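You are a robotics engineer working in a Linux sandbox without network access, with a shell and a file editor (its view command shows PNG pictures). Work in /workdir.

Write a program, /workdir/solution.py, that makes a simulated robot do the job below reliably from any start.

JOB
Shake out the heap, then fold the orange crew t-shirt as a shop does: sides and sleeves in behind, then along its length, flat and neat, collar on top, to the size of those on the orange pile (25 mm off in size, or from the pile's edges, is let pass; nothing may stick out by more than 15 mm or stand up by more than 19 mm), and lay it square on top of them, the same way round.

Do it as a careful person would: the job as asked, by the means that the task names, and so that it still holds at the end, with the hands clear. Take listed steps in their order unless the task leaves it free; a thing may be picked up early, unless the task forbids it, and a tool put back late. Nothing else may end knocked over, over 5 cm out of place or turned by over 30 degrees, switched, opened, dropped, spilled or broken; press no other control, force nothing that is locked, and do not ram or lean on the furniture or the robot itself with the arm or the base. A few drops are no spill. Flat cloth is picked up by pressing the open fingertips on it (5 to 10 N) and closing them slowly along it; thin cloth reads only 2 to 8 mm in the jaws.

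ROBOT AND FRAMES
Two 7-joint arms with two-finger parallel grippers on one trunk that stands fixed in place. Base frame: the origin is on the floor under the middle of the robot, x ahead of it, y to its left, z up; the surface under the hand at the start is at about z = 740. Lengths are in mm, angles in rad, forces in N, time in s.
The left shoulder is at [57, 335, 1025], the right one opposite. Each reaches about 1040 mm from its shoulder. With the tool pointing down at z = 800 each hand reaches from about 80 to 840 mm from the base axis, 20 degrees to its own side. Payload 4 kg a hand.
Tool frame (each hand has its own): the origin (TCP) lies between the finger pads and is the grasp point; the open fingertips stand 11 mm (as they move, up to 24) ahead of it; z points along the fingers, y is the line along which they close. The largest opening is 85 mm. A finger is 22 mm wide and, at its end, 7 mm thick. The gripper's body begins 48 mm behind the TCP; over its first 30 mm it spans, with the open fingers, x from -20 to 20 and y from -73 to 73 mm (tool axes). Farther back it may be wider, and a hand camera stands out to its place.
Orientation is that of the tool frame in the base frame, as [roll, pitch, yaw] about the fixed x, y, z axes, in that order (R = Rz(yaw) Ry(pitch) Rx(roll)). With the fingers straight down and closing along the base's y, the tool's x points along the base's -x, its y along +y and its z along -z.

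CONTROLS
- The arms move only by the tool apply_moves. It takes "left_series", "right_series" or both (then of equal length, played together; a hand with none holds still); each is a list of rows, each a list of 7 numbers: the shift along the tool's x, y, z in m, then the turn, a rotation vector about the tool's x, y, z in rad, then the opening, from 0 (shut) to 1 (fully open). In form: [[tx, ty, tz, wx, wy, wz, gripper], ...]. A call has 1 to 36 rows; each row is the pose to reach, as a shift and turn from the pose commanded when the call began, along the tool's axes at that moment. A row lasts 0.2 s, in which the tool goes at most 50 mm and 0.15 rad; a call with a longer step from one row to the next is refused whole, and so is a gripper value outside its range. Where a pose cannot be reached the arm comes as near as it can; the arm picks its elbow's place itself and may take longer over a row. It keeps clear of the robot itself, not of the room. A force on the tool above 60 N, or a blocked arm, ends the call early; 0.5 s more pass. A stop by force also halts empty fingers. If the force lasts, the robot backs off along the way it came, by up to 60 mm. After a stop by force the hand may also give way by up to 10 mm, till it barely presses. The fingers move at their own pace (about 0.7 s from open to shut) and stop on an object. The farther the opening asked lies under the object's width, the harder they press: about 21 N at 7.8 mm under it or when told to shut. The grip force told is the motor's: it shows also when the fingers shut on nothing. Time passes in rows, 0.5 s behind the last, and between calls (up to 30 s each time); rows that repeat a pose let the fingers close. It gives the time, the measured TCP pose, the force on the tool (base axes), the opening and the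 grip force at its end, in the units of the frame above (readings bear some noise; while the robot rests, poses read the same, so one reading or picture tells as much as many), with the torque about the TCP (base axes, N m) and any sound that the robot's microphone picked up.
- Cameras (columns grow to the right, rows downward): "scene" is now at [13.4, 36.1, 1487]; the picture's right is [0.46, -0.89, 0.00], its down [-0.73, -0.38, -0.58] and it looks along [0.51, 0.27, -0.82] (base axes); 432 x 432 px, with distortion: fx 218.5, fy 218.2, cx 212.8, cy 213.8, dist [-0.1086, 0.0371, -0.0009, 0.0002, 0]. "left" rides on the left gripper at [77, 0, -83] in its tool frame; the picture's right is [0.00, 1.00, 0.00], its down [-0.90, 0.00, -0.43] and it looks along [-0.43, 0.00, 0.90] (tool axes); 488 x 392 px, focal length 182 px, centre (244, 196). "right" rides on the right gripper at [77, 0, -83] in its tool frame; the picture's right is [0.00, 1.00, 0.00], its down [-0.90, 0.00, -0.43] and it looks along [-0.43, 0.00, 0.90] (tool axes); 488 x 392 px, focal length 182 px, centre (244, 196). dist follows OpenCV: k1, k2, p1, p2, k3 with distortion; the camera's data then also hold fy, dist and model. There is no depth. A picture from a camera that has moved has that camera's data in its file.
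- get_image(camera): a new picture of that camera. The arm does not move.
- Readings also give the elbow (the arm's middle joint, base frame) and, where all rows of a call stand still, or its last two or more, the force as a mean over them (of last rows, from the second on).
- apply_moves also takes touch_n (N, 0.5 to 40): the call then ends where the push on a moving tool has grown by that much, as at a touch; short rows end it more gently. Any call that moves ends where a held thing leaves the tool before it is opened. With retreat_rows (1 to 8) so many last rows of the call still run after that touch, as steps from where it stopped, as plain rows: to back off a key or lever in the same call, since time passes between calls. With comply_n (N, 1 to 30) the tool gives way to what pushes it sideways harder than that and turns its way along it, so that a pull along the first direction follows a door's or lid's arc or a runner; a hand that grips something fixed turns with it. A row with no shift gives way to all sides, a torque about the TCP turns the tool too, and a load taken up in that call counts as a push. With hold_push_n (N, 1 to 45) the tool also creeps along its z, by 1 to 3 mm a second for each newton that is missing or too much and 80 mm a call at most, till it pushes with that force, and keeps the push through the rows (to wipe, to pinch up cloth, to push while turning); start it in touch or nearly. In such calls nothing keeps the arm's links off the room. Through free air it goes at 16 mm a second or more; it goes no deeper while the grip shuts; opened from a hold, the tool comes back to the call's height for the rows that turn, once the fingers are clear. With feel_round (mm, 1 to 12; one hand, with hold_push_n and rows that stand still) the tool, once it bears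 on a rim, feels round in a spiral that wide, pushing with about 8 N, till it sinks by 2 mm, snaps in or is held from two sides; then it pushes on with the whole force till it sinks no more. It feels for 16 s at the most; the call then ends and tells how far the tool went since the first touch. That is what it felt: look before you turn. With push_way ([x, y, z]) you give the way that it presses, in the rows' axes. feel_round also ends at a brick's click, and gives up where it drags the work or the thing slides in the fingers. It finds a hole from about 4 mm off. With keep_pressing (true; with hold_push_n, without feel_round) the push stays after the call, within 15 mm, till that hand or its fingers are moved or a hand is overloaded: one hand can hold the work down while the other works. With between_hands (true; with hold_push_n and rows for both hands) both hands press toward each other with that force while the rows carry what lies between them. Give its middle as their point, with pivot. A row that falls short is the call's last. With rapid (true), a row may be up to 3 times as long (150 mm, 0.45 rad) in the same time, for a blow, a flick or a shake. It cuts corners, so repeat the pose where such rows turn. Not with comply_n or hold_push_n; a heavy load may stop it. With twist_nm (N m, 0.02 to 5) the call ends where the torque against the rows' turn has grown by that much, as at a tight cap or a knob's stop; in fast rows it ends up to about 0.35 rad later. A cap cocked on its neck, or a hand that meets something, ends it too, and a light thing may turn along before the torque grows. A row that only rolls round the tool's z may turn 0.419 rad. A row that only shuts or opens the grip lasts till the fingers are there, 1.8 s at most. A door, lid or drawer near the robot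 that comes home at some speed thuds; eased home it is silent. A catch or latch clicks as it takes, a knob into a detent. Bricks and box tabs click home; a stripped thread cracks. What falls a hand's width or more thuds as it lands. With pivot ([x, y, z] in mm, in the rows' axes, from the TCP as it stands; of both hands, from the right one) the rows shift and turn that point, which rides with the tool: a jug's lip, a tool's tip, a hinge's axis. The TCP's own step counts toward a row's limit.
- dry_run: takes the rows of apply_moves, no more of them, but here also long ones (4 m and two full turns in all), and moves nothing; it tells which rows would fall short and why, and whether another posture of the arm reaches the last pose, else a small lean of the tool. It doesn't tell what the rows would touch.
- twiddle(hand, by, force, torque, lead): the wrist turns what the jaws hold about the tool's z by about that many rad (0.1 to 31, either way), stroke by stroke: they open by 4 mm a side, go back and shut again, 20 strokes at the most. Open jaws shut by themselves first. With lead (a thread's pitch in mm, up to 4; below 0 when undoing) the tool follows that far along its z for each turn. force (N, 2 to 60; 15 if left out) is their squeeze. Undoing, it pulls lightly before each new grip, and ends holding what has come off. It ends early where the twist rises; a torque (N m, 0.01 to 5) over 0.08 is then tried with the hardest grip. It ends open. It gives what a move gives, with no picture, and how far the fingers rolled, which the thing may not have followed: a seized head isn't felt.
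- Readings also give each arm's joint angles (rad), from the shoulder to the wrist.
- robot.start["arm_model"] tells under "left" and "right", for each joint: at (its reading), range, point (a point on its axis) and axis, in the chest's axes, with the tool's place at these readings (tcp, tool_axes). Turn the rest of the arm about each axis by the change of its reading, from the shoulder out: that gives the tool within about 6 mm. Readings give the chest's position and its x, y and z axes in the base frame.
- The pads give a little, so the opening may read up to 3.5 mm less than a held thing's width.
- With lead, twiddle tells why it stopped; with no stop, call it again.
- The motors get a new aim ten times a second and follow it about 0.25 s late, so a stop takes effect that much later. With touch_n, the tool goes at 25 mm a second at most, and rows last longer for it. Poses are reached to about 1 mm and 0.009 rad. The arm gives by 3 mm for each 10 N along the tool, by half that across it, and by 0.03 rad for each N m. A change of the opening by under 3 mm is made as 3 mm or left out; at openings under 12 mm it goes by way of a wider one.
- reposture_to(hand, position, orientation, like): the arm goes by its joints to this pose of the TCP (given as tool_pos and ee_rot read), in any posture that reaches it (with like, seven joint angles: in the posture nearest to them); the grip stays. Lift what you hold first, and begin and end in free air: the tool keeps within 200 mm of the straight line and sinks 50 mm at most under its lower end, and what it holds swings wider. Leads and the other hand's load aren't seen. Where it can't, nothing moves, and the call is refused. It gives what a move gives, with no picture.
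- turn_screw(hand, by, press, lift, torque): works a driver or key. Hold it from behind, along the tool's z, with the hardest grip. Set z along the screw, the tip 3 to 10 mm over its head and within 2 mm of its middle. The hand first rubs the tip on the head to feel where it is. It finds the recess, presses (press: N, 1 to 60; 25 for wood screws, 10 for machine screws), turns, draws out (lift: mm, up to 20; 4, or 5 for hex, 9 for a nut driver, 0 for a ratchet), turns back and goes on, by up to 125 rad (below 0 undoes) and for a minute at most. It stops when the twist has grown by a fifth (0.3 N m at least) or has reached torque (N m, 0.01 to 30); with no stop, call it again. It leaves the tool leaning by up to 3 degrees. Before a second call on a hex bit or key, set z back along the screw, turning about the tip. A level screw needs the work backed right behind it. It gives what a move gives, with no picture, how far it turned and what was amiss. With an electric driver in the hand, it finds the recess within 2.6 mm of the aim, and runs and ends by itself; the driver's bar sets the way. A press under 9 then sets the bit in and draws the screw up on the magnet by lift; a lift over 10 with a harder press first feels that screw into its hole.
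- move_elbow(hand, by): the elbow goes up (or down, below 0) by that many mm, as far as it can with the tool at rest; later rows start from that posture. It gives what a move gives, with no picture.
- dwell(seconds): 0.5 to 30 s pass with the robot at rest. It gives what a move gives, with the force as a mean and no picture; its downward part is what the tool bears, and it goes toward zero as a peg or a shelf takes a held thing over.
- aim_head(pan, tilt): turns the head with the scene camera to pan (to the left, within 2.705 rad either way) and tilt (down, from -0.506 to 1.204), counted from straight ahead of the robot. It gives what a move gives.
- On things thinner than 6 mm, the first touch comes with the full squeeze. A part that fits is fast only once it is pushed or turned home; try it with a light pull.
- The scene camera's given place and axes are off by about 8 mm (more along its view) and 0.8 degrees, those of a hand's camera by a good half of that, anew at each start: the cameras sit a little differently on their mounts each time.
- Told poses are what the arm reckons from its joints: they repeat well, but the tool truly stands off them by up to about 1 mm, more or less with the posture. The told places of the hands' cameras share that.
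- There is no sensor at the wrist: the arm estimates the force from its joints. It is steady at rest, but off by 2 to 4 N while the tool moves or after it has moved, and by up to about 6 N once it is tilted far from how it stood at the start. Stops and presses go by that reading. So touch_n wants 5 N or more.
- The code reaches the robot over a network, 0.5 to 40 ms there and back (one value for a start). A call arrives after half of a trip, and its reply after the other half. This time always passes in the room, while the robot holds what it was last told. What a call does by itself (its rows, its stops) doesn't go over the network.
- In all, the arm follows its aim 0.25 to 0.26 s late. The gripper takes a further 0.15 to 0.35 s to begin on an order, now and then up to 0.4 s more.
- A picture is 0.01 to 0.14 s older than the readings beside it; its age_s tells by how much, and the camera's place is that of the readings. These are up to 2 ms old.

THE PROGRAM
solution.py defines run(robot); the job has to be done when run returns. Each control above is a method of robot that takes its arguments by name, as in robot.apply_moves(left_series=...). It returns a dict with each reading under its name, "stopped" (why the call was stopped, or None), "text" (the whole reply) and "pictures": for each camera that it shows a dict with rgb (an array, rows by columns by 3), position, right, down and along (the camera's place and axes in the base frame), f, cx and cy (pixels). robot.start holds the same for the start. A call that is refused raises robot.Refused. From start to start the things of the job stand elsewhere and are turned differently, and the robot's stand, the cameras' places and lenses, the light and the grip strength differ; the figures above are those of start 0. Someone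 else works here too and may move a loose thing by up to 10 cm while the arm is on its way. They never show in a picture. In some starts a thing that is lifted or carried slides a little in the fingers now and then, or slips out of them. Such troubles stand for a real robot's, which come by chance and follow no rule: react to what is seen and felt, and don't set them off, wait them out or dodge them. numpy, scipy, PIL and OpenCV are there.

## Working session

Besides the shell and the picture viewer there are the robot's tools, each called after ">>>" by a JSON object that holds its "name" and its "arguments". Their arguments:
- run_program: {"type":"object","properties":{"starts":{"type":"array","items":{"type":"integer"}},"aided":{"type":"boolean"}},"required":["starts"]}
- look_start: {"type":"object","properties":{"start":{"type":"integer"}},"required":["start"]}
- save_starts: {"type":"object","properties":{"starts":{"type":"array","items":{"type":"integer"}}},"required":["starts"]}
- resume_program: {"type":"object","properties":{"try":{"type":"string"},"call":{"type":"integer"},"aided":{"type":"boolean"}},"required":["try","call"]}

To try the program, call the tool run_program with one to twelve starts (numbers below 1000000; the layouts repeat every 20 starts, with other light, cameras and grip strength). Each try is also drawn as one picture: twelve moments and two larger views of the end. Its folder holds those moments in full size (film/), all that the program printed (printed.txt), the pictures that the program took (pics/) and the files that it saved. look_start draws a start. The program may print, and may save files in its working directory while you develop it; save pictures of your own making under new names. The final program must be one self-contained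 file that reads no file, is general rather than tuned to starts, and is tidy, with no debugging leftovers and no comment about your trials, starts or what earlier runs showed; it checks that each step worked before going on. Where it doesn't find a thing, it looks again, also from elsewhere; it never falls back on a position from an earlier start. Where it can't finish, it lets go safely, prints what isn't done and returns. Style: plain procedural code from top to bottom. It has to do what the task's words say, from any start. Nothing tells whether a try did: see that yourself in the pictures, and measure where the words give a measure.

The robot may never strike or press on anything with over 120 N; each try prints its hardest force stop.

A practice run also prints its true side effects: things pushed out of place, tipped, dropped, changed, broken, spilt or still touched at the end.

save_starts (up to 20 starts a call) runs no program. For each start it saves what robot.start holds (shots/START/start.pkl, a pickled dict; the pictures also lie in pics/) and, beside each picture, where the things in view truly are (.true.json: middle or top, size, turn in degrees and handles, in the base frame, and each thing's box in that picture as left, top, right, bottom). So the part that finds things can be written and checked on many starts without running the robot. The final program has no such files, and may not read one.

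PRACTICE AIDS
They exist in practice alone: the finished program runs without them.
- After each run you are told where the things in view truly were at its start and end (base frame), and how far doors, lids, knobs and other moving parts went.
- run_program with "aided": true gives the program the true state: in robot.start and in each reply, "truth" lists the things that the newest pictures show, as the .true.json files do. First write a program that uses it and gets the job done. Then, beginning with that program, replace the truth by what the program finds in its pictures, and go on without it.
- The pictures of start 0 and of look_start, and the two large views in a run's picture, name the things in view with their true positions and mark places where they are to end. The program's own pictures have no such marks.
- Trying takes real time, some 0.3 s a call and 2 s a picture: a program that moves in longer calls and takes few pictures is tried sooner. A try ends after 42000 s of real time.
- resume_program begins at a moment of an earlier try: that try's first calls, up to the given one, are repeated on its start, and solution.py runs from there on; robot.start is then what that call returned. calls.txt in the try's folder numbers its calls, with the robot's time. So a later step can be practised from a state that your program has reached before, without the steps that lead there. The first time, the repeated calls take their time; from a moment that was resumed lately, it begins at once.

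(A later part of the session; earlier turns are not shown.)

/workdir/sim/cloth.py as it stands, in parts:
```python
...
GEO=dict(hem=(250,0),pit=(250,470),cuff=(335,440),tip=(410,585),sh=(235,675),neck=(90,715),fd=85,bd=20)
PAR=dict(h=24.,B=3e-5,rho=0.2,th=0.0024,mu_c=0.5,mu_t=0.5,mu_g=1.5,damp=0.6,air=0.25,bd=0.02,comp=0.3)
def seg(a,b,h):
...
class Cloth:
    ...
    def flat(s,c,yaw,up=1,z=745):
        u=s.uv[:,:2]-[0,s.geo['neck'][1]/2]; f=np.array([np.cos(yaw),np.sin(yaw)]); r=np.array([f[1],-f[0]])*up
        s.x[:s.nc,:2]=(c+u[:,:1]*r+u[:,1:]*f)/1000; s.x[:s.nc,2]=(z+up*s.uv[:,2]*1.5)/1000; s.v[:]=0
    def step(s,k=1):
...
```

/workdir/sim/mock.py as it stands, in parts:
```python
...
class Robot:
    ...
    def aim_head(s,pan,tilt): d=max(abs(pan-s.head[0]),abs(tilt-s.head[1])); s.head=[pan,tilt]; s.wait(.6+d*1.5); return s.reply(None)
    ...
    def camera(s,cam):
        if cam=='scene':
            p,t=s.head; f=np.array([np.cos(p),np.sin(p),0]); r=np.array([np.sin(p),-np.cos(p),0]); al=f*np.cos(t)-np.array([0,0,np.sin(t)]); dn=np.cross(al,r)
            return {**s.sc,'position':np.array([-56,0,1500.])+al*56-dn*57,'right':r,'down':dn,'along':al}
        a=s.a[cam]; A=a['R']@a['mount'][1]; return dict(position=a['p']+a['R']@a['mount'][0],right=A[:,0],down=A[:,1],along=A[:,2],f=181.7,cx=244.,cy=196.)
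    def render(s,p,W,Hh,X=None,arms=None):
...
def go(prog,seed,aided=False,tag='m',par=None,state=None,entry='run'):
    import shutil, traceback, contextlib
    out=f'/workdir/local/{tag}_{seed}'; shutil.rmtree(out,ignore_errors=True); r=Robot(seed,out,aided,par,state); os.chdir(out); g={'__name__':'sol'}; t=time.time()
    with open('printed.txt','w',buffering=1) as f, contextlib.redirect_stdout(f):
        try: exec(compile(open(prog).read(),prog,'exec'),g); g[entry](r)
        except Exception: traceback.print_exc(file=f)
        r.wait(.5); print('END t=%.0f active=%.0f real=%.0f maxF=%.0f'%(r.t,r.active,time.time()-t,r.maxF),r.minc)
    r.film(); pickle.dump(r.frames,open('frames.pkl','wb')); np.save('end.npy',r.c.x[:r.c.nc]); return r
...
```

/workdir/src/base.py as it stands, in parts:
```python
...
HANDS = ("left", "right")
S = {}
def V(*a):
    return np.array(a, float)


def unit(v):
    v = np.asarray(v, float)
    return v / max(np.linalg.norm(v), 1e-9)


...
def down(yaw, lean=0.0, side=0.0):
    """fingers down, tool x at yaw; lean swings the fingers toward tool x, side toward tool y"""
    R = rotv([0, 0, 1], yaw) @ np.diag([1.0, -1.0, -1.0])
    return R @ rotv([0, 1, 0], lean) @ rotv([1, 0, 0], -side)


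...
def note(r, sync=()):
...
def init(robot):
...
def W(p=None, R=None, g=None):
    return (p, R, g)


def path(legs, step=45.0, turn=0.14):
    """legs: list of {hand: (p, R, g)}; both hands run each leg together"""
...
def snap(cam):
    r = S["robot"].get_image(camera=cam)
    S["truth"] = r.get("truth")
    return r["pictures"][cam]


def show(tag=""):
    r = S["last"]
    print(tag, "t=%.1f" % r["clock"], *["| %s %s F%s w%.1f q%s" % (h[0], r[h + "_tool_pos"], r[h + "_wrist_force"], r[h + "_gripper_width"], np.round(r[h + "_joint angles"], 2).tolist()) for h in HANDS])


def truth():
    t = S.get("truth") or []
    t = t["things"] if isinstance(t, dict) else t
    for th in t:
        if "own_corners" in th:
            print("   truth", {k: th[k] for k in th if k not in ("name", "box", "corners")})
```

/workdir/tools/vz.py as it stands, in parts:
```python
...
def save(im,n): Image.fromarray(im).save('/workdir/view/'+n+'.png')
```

View /workdir/local/m_0/film.png

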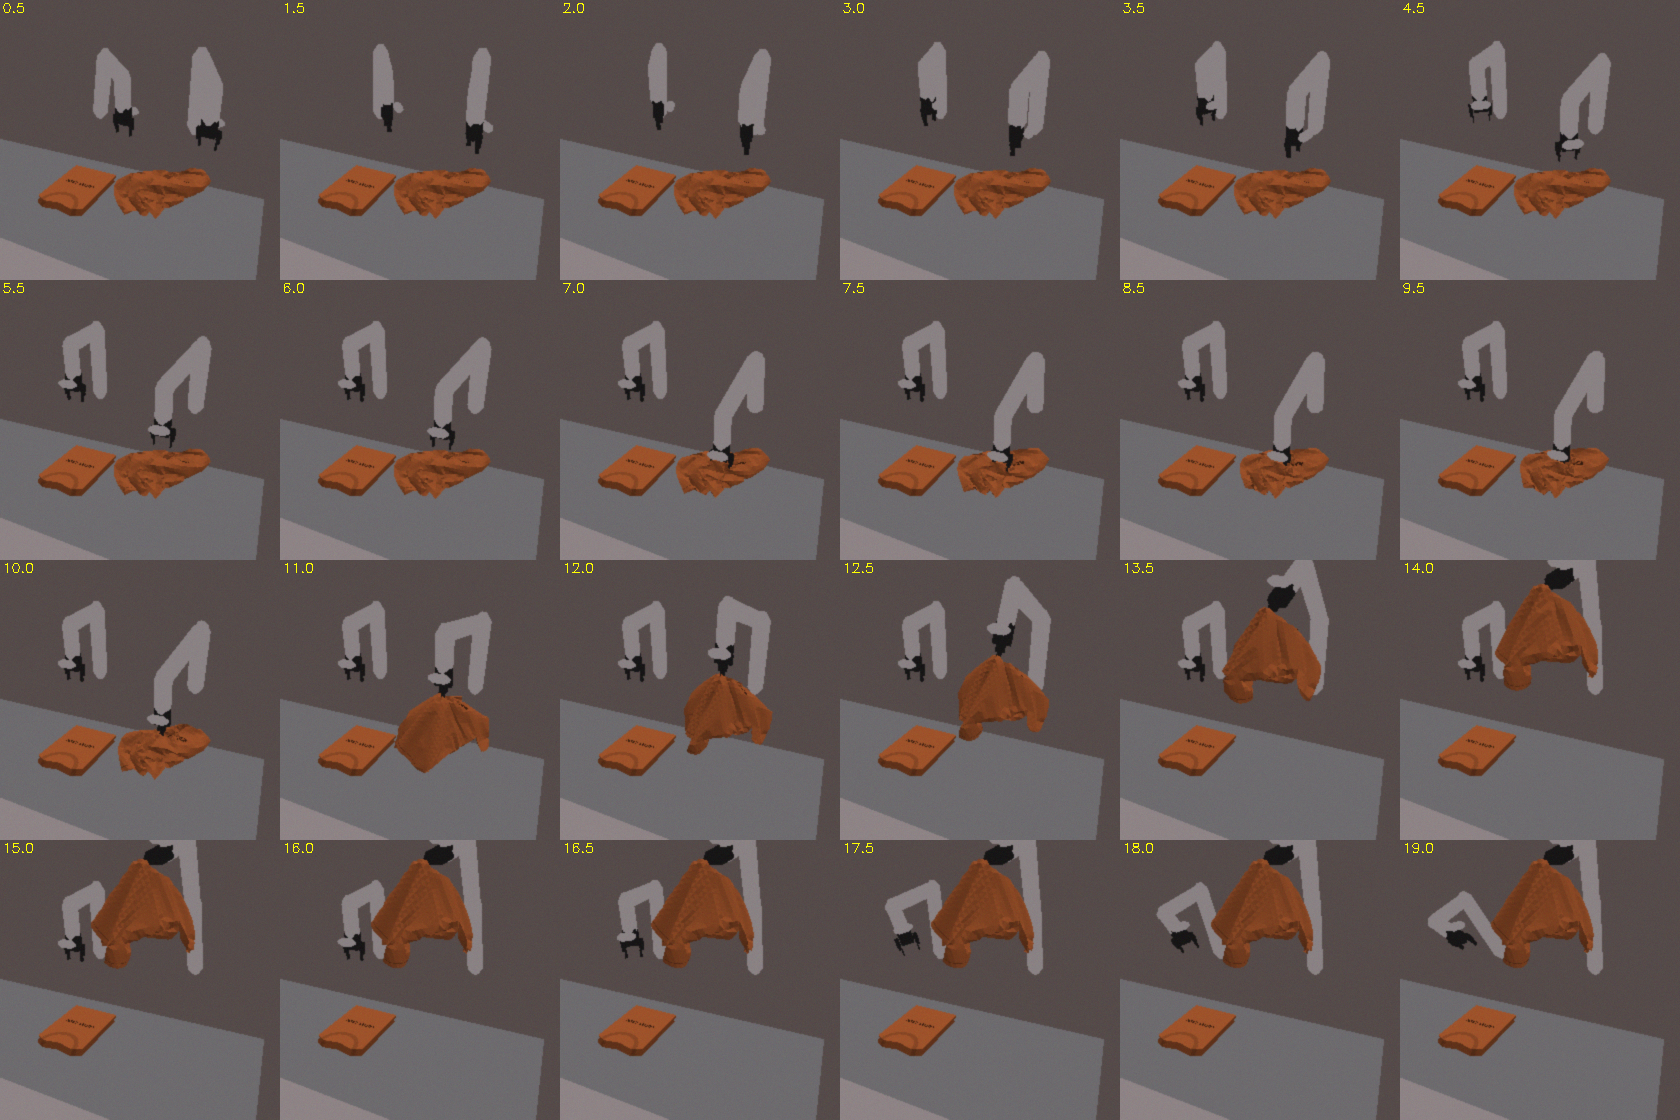

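```bash
cd /workdir/sim; sed -i "s/np.array(\[-56,0,1500.\])+al\*56-dn\*57/np.array([-56.5,0,1555.7])+al*101.4-dn*24.7/" mock.py
cat > /tmp/t1.py <<'E'
import sys; sys.path.insert(0,'/workdir/sim')
import mock,numpy as np,cv2
from PIL import Image
rows=[]
for comp,B in [(0.3,3e-6),(0.02,3e-6),(0.02,2e-5),(0.004,1e-5)]:
    r=mock.Robot(0,'/tmp/mm',par=dict(comp=comp,B=B),state=lambda c,r:c.flat(np.array([600,330]),1.,z=1450)); c=r.c; ims=[]
    def view():
        for o in ([1900,330,1200],[600,1630,1200]):
            o=np.array(o,float); al=np.array([600,330,1200])-o; al/=np.linalg.norm(al); rt=np.cross(al,[0,0,1])
            ims.append(r.render(dict(position=o,right=rt,down=np.cross(al,rt),along=al,f=330,cx=90,cy=130),180,260))
    for i in (int(np.argmin(np.linalg.norm(c.uv-[40,250,1],axis=1))),c.keys[0],c.keys[2]):
        c.flat(np.array([600,330]),1.,z=1680); c.w[:]=c.w0; c.x[:c.nc,:2]+=[.6,.33]-c.x[i,:2]; c.w[i]=0; c.box[0]=9; c.ncap=0; c.x[c.nc:,0]+=5; c.par[5]=3; c.step(1200); view()
    rows.append(np.hstack(ims))
Image.fromarray(np.vstack(rows)).save('/workdir/view/o.png')
E
python3 /tmp/t1.py
```

```text
(no output)
```

View /workdir/view/o.png

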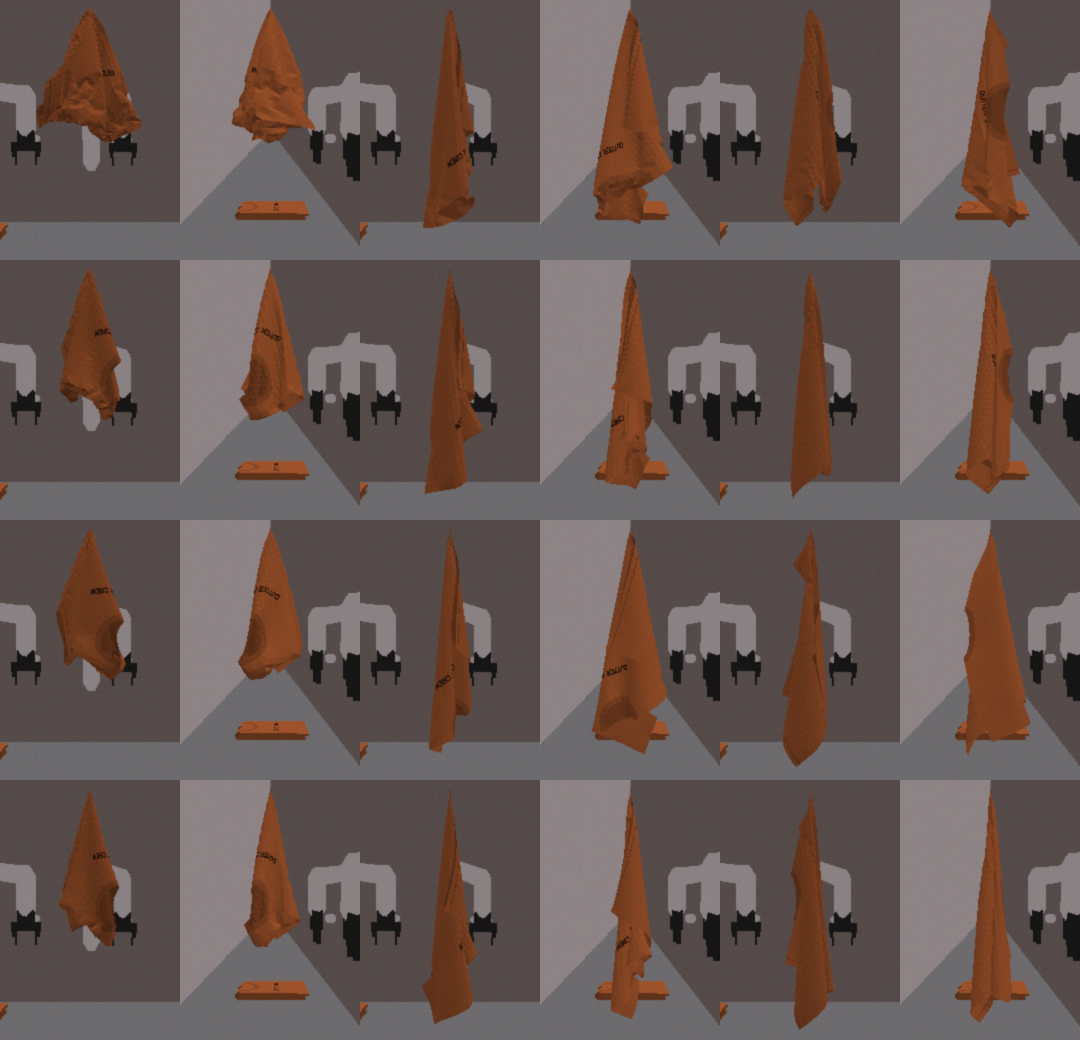

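```bash
cd /workdir; sed -i "s/B=3e-5/B=5e-6/; s/comp=0.3/comp=0.01/" sim/cloth.py; rm -rf sim/heaps
cat > src/common.py <<'E'

TABLE = 740.0
SHOULDER = {"left": V(57, 335, 1025), "right": V(57, -335, 1025)}
SIGN = {"left": 1.0, "right": -1.0}
OTHER = {"left": "right", "right": "left"}
RES = 3.0
X0, Y0 = 120.0, -600.0
GX, GY = np.meshgrid(X0 + RES * np.arange(310), Y0 + RES * np.arange(500), indexing="ij")


def wrap(a):
    return (a + np.pi) % (2 * np.pi) - np.pi


def ang(v):
    return float(np.arctan2(v[1], v[0]))


def dirv(a):
    return V(np.cos(a), np.sin(a))


def P3(p, z):
    return V(p[0], p[1], z)


def azimuth(h, p):
    return ang(np.asarray(p[:2]) - SHOULDER[h][:2])


def reach(h, p, yaw=None, least=0.0, span=700.0):
    """the orientation with the least lean that keeps the wrist within the arm's span"""
    yaw = azimuth(h, p) if yaw is None else yaw
    leans = np.arange(least, 2.2, 0.03)
    d = [np.linalg.norm(np.asarray(p) - 310 * down(yaw, a)[:, 2] - SHOULDER[h]) for a in leans]
    ok = [a for a, e in zip(leans, d) if e < span]
    return down(yaw, ok[0] if ok else leans[int(np.argmin(d))])


def at(h, p, yaw=None, least=0.0, g=None):
    return W(p, reach(h, p, yaw, least), g)


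def facing(h, p, a):
    """of the two yaws a and a + pi, the one that points away from the shoulder"""
    az = azimuth(h, p)
    return az + wrap(2 * (a - az)) / 2


def project(pic, P):
    d = np.asarray(P, float) - pic["position"]
    z = d @ pic["along"]
    zz = np.maximum(z, 1.0)
    x, y = d @ pic["right"] / zz, d @ pic["down"] / zz
    r2 = x * x + y * y
    bad = (z < 20) | (r2 > 3.5)
    if pic.get("dist") is not None:
        k1, k2, p1, p2, k3 = pic["dist"]
        g = 1 + k1 * r2 + k2 * r2 ** 2 + k3 * r2 ** 3
        x, y = x * g + 2 * p1 * x * y + p2 * (r2 + 2 * x * x), y * g + p1 * (r2 + 2 * y * y) + 2 * p2 * x * y
    u, v = pic["cx"] + pic["f"] * x, pic["cy"] + pic.get("fy", pic["f"]) * y
    return np.where(bad, -9, u).astype(np.float32), np.where(bad, -9, v).astype(np.float32)


def orangeness(rgb):
    c = cv2.GaussianBlur(rgb.astype(np.float32), (0, 0), 0.6)
    return (c[..., 0] - c[..., 2]) / (c.sum(-1) + 20)


def sample(pic, P):
    return cv2.remap(orangeness(pic["rgb"]), *project(pic, P), cv2.INTER_LINEAR)


def tidy(mask):
    m = cv2.morphologyEx(mask.astype(np.uint8), cv2.MORPH_OPEN, np.ones((2, 2), np.uint8), anchor=(0, 0)) & mask
    cs, _ = cv2.findContours(m.astype(np.uint8), cv2.RETR_EXTERNAL, cv2.CHAIN_APPROX_NONE)
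    return sorted(cs, key=lambda c: -cv2.contourArea(c))


def outlines(pic, z=TABLE + 4, skip=True):
    m = sample(pic, np.stack([GX, GY, np.full_like(GX, z)], -1)) > 0.19
    m &= (GY > -490) & (GX > 200) & (GY < 850)
    if skip:
        for zz in (TABLE, TABLE + 42):
            c = pic["position"]
            q = c[:2] + (S["pile"] - c[:2]) * (c[2] - z) / (c[2] - zz)
            k = np.zeros(m.shape, np.uint8)
            pts = np.round(((q - [X0, Y0]) / RES)[:, ::-1]).astype(np.int32)
            cv2.fillPoly(k, [pts], 1)
            cv2.polylines(k, [pts], True, 1, 14)
            m &= k == 0
    return [c[:, 0, ::-1] * RES + [X0, Y0] for c in tidy(m) if cv2.contourArea(c) * RES ** 2 > 2500]


def hanging(pic, x):
    """outline (y, z) of the cloth that hangs in the plane at x"""
    Y, Z = np.meshgrid(np.arange(-600, 900, 4.0), np.arange(760, 1850, 4.0), indexing="ij")
    P = np.stack([np.full_like(Y, x), Y, Z], -1)
    cs = [c[:, 0, ::-1] * 4.0 + [-600, 760] for c in tidy(sample(pic, P) > 0.19)[:3] if cv2.contourArea(c) > 300]
    return max(cs, key=lambda c: c[:, 1].max())


def tip_ahead(w):
    return 11 + 55 * (np.sqrt(1 - (0.652 - (85 - w) / 114) ** 2) - 0.758)


def low_pose(h, p, yaw, w, gap):
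    """the pose with the fingertips gap above the table at p"""
    R = reach(h, P3(p, TABLE + 20), yaw, span=715)
    lean = np.arccos(-R[2, 2])
    return P3(p, TABLE + gap + 11 * np.sin(lean)) - R[:, 2] * tip_ahead(w), R


def pinch(spots, w=60.0, how="push"):
    """spots: {hand: (xy, yaw)}"""
    up = {h: low_pose(h, p, a, w, 70) for h, (p, a) in spots.items()}
    lo = {h: low_pose(h, p, a, w, 7 if how == "push" else 1.5) for h, (p, a) in spots.items()}
    go({h: W(*up[h], w / 85) for h in spots}, {}, {h: W(*lo[h]) for h in spots}, {}, step=90, turn=0.3, rapid=True)
    show("  low")
    if how == "push":
        h0 = list(spots)[0]
        go({**{h: W() for h in spots}, "n": 3}, {**{h: W(g=0.0) for h in spots}, "n": S.get("close_n", 3)}, hold_push_n=7.0)
    else:
        go({**{h: W(S[h]["p"] + [0, 0, 0.02], g=0.35) for h in spots}}, {h: W(S[h]["p"] + [0, 0, tip_ahead(5) - tip_ahead(w) - 2], g=0.0) for h in spots}, {"n": 2})
    show("  pinched")


def shake(hands, d, n=2):
    base = {h: S[h]["p"].copy() for h in hands}
    legs = []
    for _ in range(n):
        legs += [{h: W(base[h] + d) for h in hands}, {h: W(base[h]) for h in hands}]
    go(*legs, step=149, rapid=True)
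E
cat > src/exp.py <<'E'

FAST = dict(step=90, turn=0.3, rapid=True)


def look(cams, tag):
    pics = {c: snap(c) for c in cams}
    show(tag)
    truth()
    return pics


def view_pose(h, p, z):
    yaw = azimuth(h, p)
    R = down(yaw, 0.45)
    q = P3(p, z) - R @ V(77, 0, -83)
    return W(q, reach(h, q, yaw, 0.45))


def tip_of(c, d, inset):
    s = c @ d
    near = c[s > s.max() - 2 * inset]
    n = V(-d[1], d[0])
    t = c[np.argmax(s)]
    near = near[np.abs((near - t) @ n) < 50]
    u = unit(t - near.mean(0)) + d
    return t - unit(u) * inset


def regrasp(h, first):
    o = OTHER[h]
    spot = V(540, 150) if h == "left" else V(540, 220)
    d = V(0, 1) if h == "left" else unit(V(0.5, -1))
    top = P3(spot, 1700)
    if first:
        go({h: at(h, P3(spot, 1200), least=0.4)}, {h: at(h, top), o: at(o, V(450, -300, 1100))}, **FAST)
    else:
        side = V(520, spot[1] + SIGN[o] * 400, 1250)
        go({h: W(S[h]["p"] + [0, 0, 100])}, {h: at(h, P3(spot - [0, SIGN[o] * 100], 1300), least=0.6), o: at(o, side, least=0.5)},
           {h: at(h, P3(spot, 1500), least=0.9), o: W(g=1.0)}, {h: at(h, top), o: at(o, side + [-60, SIGN[o] * 120, 0], least=0.2)}, **FAST)
    shake([h], V(0, 0, -110), 3)
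    c = hanging(look(["scene"], "hang " + h)["scene"], spot[0])
    L = top[2] - c[:, 1].min()
    print("  length", L, c[np.argmin(c[:, 1])])
    touch = min(top[2], TABLE + L + 20)
    end = P3(spot + d * 260, touch - 230)
    go({h: at(h, P3(spot, touch), least=0.6)}, {h: at(h, end, least=0.6), o: view_pose(o, spot - d * 120, 1100), "step": 60}, **FAST)
    pic = look([o, "scene"], "laid")[o]
    t = tip_of(outlines(pic)[0], -d, 22)
    print("  tip", t)
    pinch({o: (t, facing(o, t, ang(d)))}, how=S["how"])
    return L


def stretch(L, z, y0, x=560.0):
    return {h: at(h, V(x, y0 + SIGN[h] * L / 2, z), -SIGN[h] * 0.2 + 0.3 * azimuth(h, V(x, y0 + SIGN[h] * L / 2)), 0.5) for h in HANDS}


def true_shirt():
    return [t for t in S["truth"] if "own_corners" in t][0]


def run(robot):
    import os, re
    k = int(re.findall(r"\d+", os.getcwd())[-1])
    init(robot)
    S["how"] = "push" if k % 3 else "pos"
    go({"left": W([450, 450, 1150], down(np.pi / 2)), "right": W([450, -100, 1150], down(np.pi / 2))},
       {"left": W([480, 400, 1200], down(0, 0.45)), "right": W([480, -200, 1200], down(0, 0.45))}, **FAST)
    note(robot.aim_head(pan=0.25, tilt=0.45))
    pics = look(["left", "right"], "start")
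    c = min(outlines(pics["right"], TABLE + 39, False)[:2], key=lambda c: c[:, 1].mean())
    S["pile"] = cv2.boxPoints(cv2.minAreaRect(c.astype(np.float32))).astype(float)
    heap = outlines(pics["left"], TABLE + 50)[0].mean(0) + [(k % 4 - 1.5) * 20, (k % 5 - 2) * 15]
    print("pile", S["pile"].round().tolist(), "heap", heap)
    go({"left": W(P3(heap, 930), down(0), 0.7)}, {"left": W(P3(heap, 795))}, {}, {"left": W(g=0.0)}, **FAST)
    show("heap")
    regrasp("left", True)
    L = regrasp("right", False)
    new = "left"
    if k % 2:
        L = regrasp("left", False)
        new = "right"
    span = L - 70
    go({new: W(S[new]["p"] + [0, 0, 100])}, stretch(span * 0.7, 1300, 150), stretch(span, 1450, 150), **FAST)
    shake(HANDS, V(0, 0, -110), 2)
    c = hanging(look(["scene"], "diagonal")["scene"], 560)
    apex = c[np.argmin(c[:, 1])]
    h = "left" if apex[0] > 150 else "right"
    o = OTHER[h]
    depth = 1450 - apex[1]
    print("  apex", apex, "hem hand", h)
    y0 = 230 if h == "left" else 380
    s2 = span * (0.97 if h == "left" else 0.85)
    go(stretch(s2, TABLE + depth + 20, y0, 350), {**stretch(s2, TABLE + 130, y0, 350 + min(depth - 80, 400)), "step": 60}, {h: W(g=1.0)}, **FAST)
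    go({h: W(S[h]["p"] + [0, 0, 150])}, {h: view_pose(h, V(420, 300), 1200)}, **FAST)
    pic = look([h, "scene"], "diagonal laid")[h]
    t = tip_of(outlines(pic)[0], V(-1, 0), 22)
    print("  tip", t)
    pinch({h: (t, facing(h, t, 0.0))}, how=S["how"])
    go({h: W(S[h]["p"] + [0, 0, 100])}, stretch(500, 1250, 230), stretch(600, 1480, 230), **FAST)
    shake(HANDS, V(0, 0, -110), 2)
    look(["scene"], "sleeves slack")
    go(stretch(900, 1480, 230), step=10, touch_n=6.0)
    look(["scene"], "sleeves taut")
    span = np.linalg.norm(S["left"]["p"] - S["right"]["p"]) - 30
    go(stretch(span, 1480, 230), **FAST)
    shake(HANDS, V(0, 0, -110), 2)
    c = hanging(look(["scene"], "sleeves")["scene"], 560)
    depth = 1480 - c[:, 1].min()
    go(stretch(span, TABLE + depth + 20, 330, 300), {**stretch(span, TABLE + 90, 330, 830), "step": 60}, {h: W(g=1.0) for h in HANDS}, **FAST)
    go({h: W(S[h]["p"] + [-50, 0, 150]) for h in HANDS}, {"left": view_pose("left", V(560, 420), 1350), "right": view_pose("right", V(480, 0), 1250)}, **FAST)
    look(["left", "right", "scene"], "laid from sleeves")
E
cat src/base.py src/common.py src/exp.py > solution.py
cat > loc.sh <<'E'
#!/bin/bash
# loc.sh seedsA seedsB args...
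export OMP_NUM_THREADS=1 OPENBLAS_NUM_THREADS=1; cd /workdir; cp solution.py /tmp/sol_$$.py
A=$1; B=$2; shift 2
python3 sim/mock.py /tmp/sol_$$.py $A "$@" & python3 sim/mock.py /tmp/sol_$$.py $B "$@"; wait
E
chmod +x loc.sh; time ./loc.sh 1 6 aided=1; for s in 1 6; do grep -v truth local/m_$s/printed.txt | sed 's/ q\[[^]]*\]//g; s/ F\[0.0, 0.0, 0.0\]//g' | cut -c1-200; done
```

```text
start t=4.2 | l [479.9, 400.0, 1200.0] w85.0 | r [480.0, -200.0, 1199.9] w85.0
pile [[453.0, -157.0], [517.0, -432.0], [874.0, -350.0], [810.0, -74.0]] heap [451.80276817 229.53633218]
  [mock] pin left w 2.2 [[250, 400, 0], [250, 423, 0]]
heap t=6.8 | l [451.9, 229.5, 795.0] w2.2 | r [480.0, -200.0, 1199.9] w85.0
hang left t=11.2 | l [539.7, 150.0, 1696.9] w2.2 | r [450.0, -300.0, 1099.9] w85.0
  length 588.0 [  68. 1112.]
laid t=13.7 | l [539.9, 408.0, 1119.8] w2.2 | r [513.0, 7.7, 992.6] w85.0
  tip [589.16036547  99.60304051]
  low t=15.6 | l [539.9, 410.0, 1118.1] w2.2 | r [589.2, 99.8, 766.5] w60.0
  [mock] pin right w 2.0 [[-322, 630, 0], [-344, 619, 0], [-348, 582, 1], [-324, 582, 1], [-336, 603, 1], [-312, 603, 1]]
  pinched t=17.8 | l [539.9, 410.0, 1118.1] w2.2 | r [589.2, 99.8, 772.9] w2.0
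hang right t=22.5 | l [459.8, 740.0, 1250.0] w85.0 | r [540.4, 219.5, 1696.9] w2.0
  length 724.0 [512. 976.]
laid t=25.4 | l [453.1, 330.0, 993.1] w85.0 | r [655.8, -11.7, 1255.0] w2.0
  tip [488.31406183 421.29348529]
  low t=27.3 | l [488.4, 421.3, 766.5] w60.0 | r [656.4, -12.8, 1253.9] w2.0
  [mock] pin left w 2.0 [[250, 0, 0], [250, 24, 0], [226, 0, 1], [216, 21, 1], [204, 374, 1], [228, 374, 1], [216, 395, 1], [226, 0, -1]]
  pinched t=29.5 | l [488.4, 421.3, 764.1] F[0.0, 0.0, 2.7] w2.0 | r [656.4, -12.8, 1253.9] w2.0
hang left t=34.5 | l [540.1, 150.2, 1696.1] w2.0 | r [460.0, -370.2, 1249.8] w85.0
  length 512.0 [-384. 1188.]
laid t=37.6 | l [540.0, 408.6, 1042.5] w2.0 | r [513.2, 7.7, 993.2] w85.0
  tip [301.09812825 -38.38506662]
  low t=39.5 | l [540.0, 410.1, 1041.2] w2.0 | r [301.0, -38.3, 766.4] w60.0
  [mock] pin right w 2.0 [[-389, 544, 1], [-378, 523, 1], [-360, 520, 1], [-372, 540, 1], [-348, 540, 1]]
  pinched t=41.6 | l [540.0, 410.1, 1041.2] w2.0 | r [301.0, -38.3, 764.4] w2.0
diagonal t=45.4 | l [560.1, 371.2, 1446.1] w2.0 | r [559.9, -71.2, 1446.8] w2.0
  apex [ 280. 1096.] hem hand left
diagonal laid t=50.7 | l [389.6, 304.9, 1090.1] w85.0 | r [624.0, 15.7, 870.0] w2.0
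  tip [220.54554077 -28.90188948]
  low t=53.0 | l [220.5, -28.9, 765.7] w60.0 | r [624.0, 15.7, 870.0] w2.0
  [mock] pin left w 5.0 (31, array([155.,   0.,  -1.]), array([250., 374.,   1.]))
  pinched t=55.2 | l [220.5, -28.9, 749.3] w5.0 | r [624.0, 15.7, 870.0] w2.0
sleeves slack t=59.8 | l [560.1, 529.7, 1477.0] w5.0 | r [559.9, -70.3, 1476.8] w2.0
sleeves taut t=66.3 | l [560.1, 679.5, 1480.1] w5.0 | r [560.0, -220.0, 1479.9] w2.0
sleeves t=68.3 | l [560.1, 664.7, 1477.0] w5.0 | r [560.0, -205.3, 1476.8] w2.0
laid from sleeves t=75.0 | l [529.2, 416.9, 1239.8] w85.0 | r [456.4, -21.4, 1140.5] w85.0
END t=76 active=70 real=148 maxF=31 {'arms': (111, 55.8), 'mast': (144, 46.6), 'table': (49, 55.0), 'wall': (178, 72.6), 'self': (125, 70.0)}
start t=4.2 | l [480.0, 400.0, 1200.0] w85.0 | r [479.9, -200.1, 1200.1] w85.0
pile [[296.0, -279.0], [657.0, -373.0], [728.0, -101.0], [367.0, -7.0]] heap [478.59016393 236.85245902]
  [mock] pin left w 2.2 [[132, 499, 1], [120, 520, 1], [144, 520, 1], [168, 520, 1], [132, 540, 1], [156, 540, 1], [180, 540, 1], [144, 561, 1], [168, 561, 1]]
heap t=6.8 | l [478.8, 236.9, 798.0] F[0.0, 0.0, 9.9] w2.2 | r [479.9, -200.1, 1200.1] w85.0
hang left t=11.2 | l [539.9, 150.0, 1696.9] w2.2 | r [449.9, -300.1, 1100.0] w85.0
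  length 616.0 [  60. 1084.]
laid t=13.7 | l [540.0, 408.1, 1147.8] w2.2 | r [513.0, 7.5, 992.7] w85.0
  tip [539.42985047  72.31939783]
  low t=15.6 | l [540.0, 410.0, 1146.0] w2.2 | r [539.6, 72.2, 762.0] F[0.0, 0.0, 2.9] w60.0
  [mock] pin right w 2.7 [[-250, 47, 0], [-250, 24, 0], [-216, 21, 1], [-228, 42, 1], [-226, 0, -1], [-202, 0, -1], [-179, 0, -1], [-155, 0, -1], [-216, 21, -1], [-192, 21, -1], [-168, 21, -1], [-144,
  pinched t=17.0 | l [540.0, 410.0, 1146.0] w2.2 | r [539.6, 72.3, 764.2] F[0.0, 0.0, 1.0] w2.7
hang right t=21.8 | l [459.8, 740.0, 1250.0] w85.0 | r [539.8, 219.8, 1697.0] w2.7
  length 648.0 [ 844. 1052.]
laid t=24.9 | l [453.2, 330.0, 993.1] w85.0 | r [655.6, -11.5, 1179.3] w2.7
  tip [371.43360104 446.20444821]
  low t=26.8 | l [371.6, 446.2, 763.9] F[0.0, 0.0, 9.8] w60.0 | r [656.2, -12.7, 1178.2] w2.7
  [mock] pin left w 2.7 [[192, 561, 1], [216, 561, 1], [180, 582, 1], [204, 582, 1], [192, 603, 1], [240, 603, 1]]
  pinched t=28.2 | l [371.6, 446.2, 764.2] F[0.0, 0.0, 1.6] w2.7 | r [656.2, -12.7, 1178.2] w2.7
diagonal t=32.0 | l [559.9, 439.0, 1446.9] w2.7 | r [559.8, -139.2, 1447.0] w2.7
  apex [172. 968.] hem hand left
diagonal laid t=37.9 | l [390.3, 305.1, 1091.1] w85.0 | r [750.1, -50.5, 870.2] w2.7
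  tip [252.95857297 514.34947135]
  low t=40.0 | l [253.1, 514.3, 760.9] w60.0 | r [750.1, -50.5, 870.2] w2.7
  [mock] pin left w 2.7 [[322, 630, 0], [301, 641, 0], [252, 582, 1], [240, 603, 1], [264, 603, 1], [228, 624, 1], [300, 624, 1]]
  pinched t=41.5 | l [253.1, 514.3, 763.6] w2.7 | r [750.1, -50.5, 870.2] w2.7
sleeves slack t=45.5 | l [559.8, 530.0, 1476.9] w2.7 | r [559.8, -70.2, 1477.0] w2.7
sleeves taut t=52.0 | l [559.8, 679.8, 1480.0] w2.7 | r [559.7, -219.9, 1480.1] w2.7
sleeves t=54.0 | l [559.8, 665.0, 1476.9] w2.7 | r [559.7, -205.2, 1477.0] w2.7
laid from sleeves t=60.5 | l [529.1, 417.2, 1239.8] w85.0 | r [456.4, -21.3, 1140.6] w85.0
END t=61 active=56 real=108 maxF=22 {'arms': (233, 17.4), 'mast': (158, 22.8), 'table': (60, 40.4), 'wall': (178, 58.2), 'self': (107, 40.8)}
real	2m45.319s
user	4m46.163s
sys	0m0.649s
```

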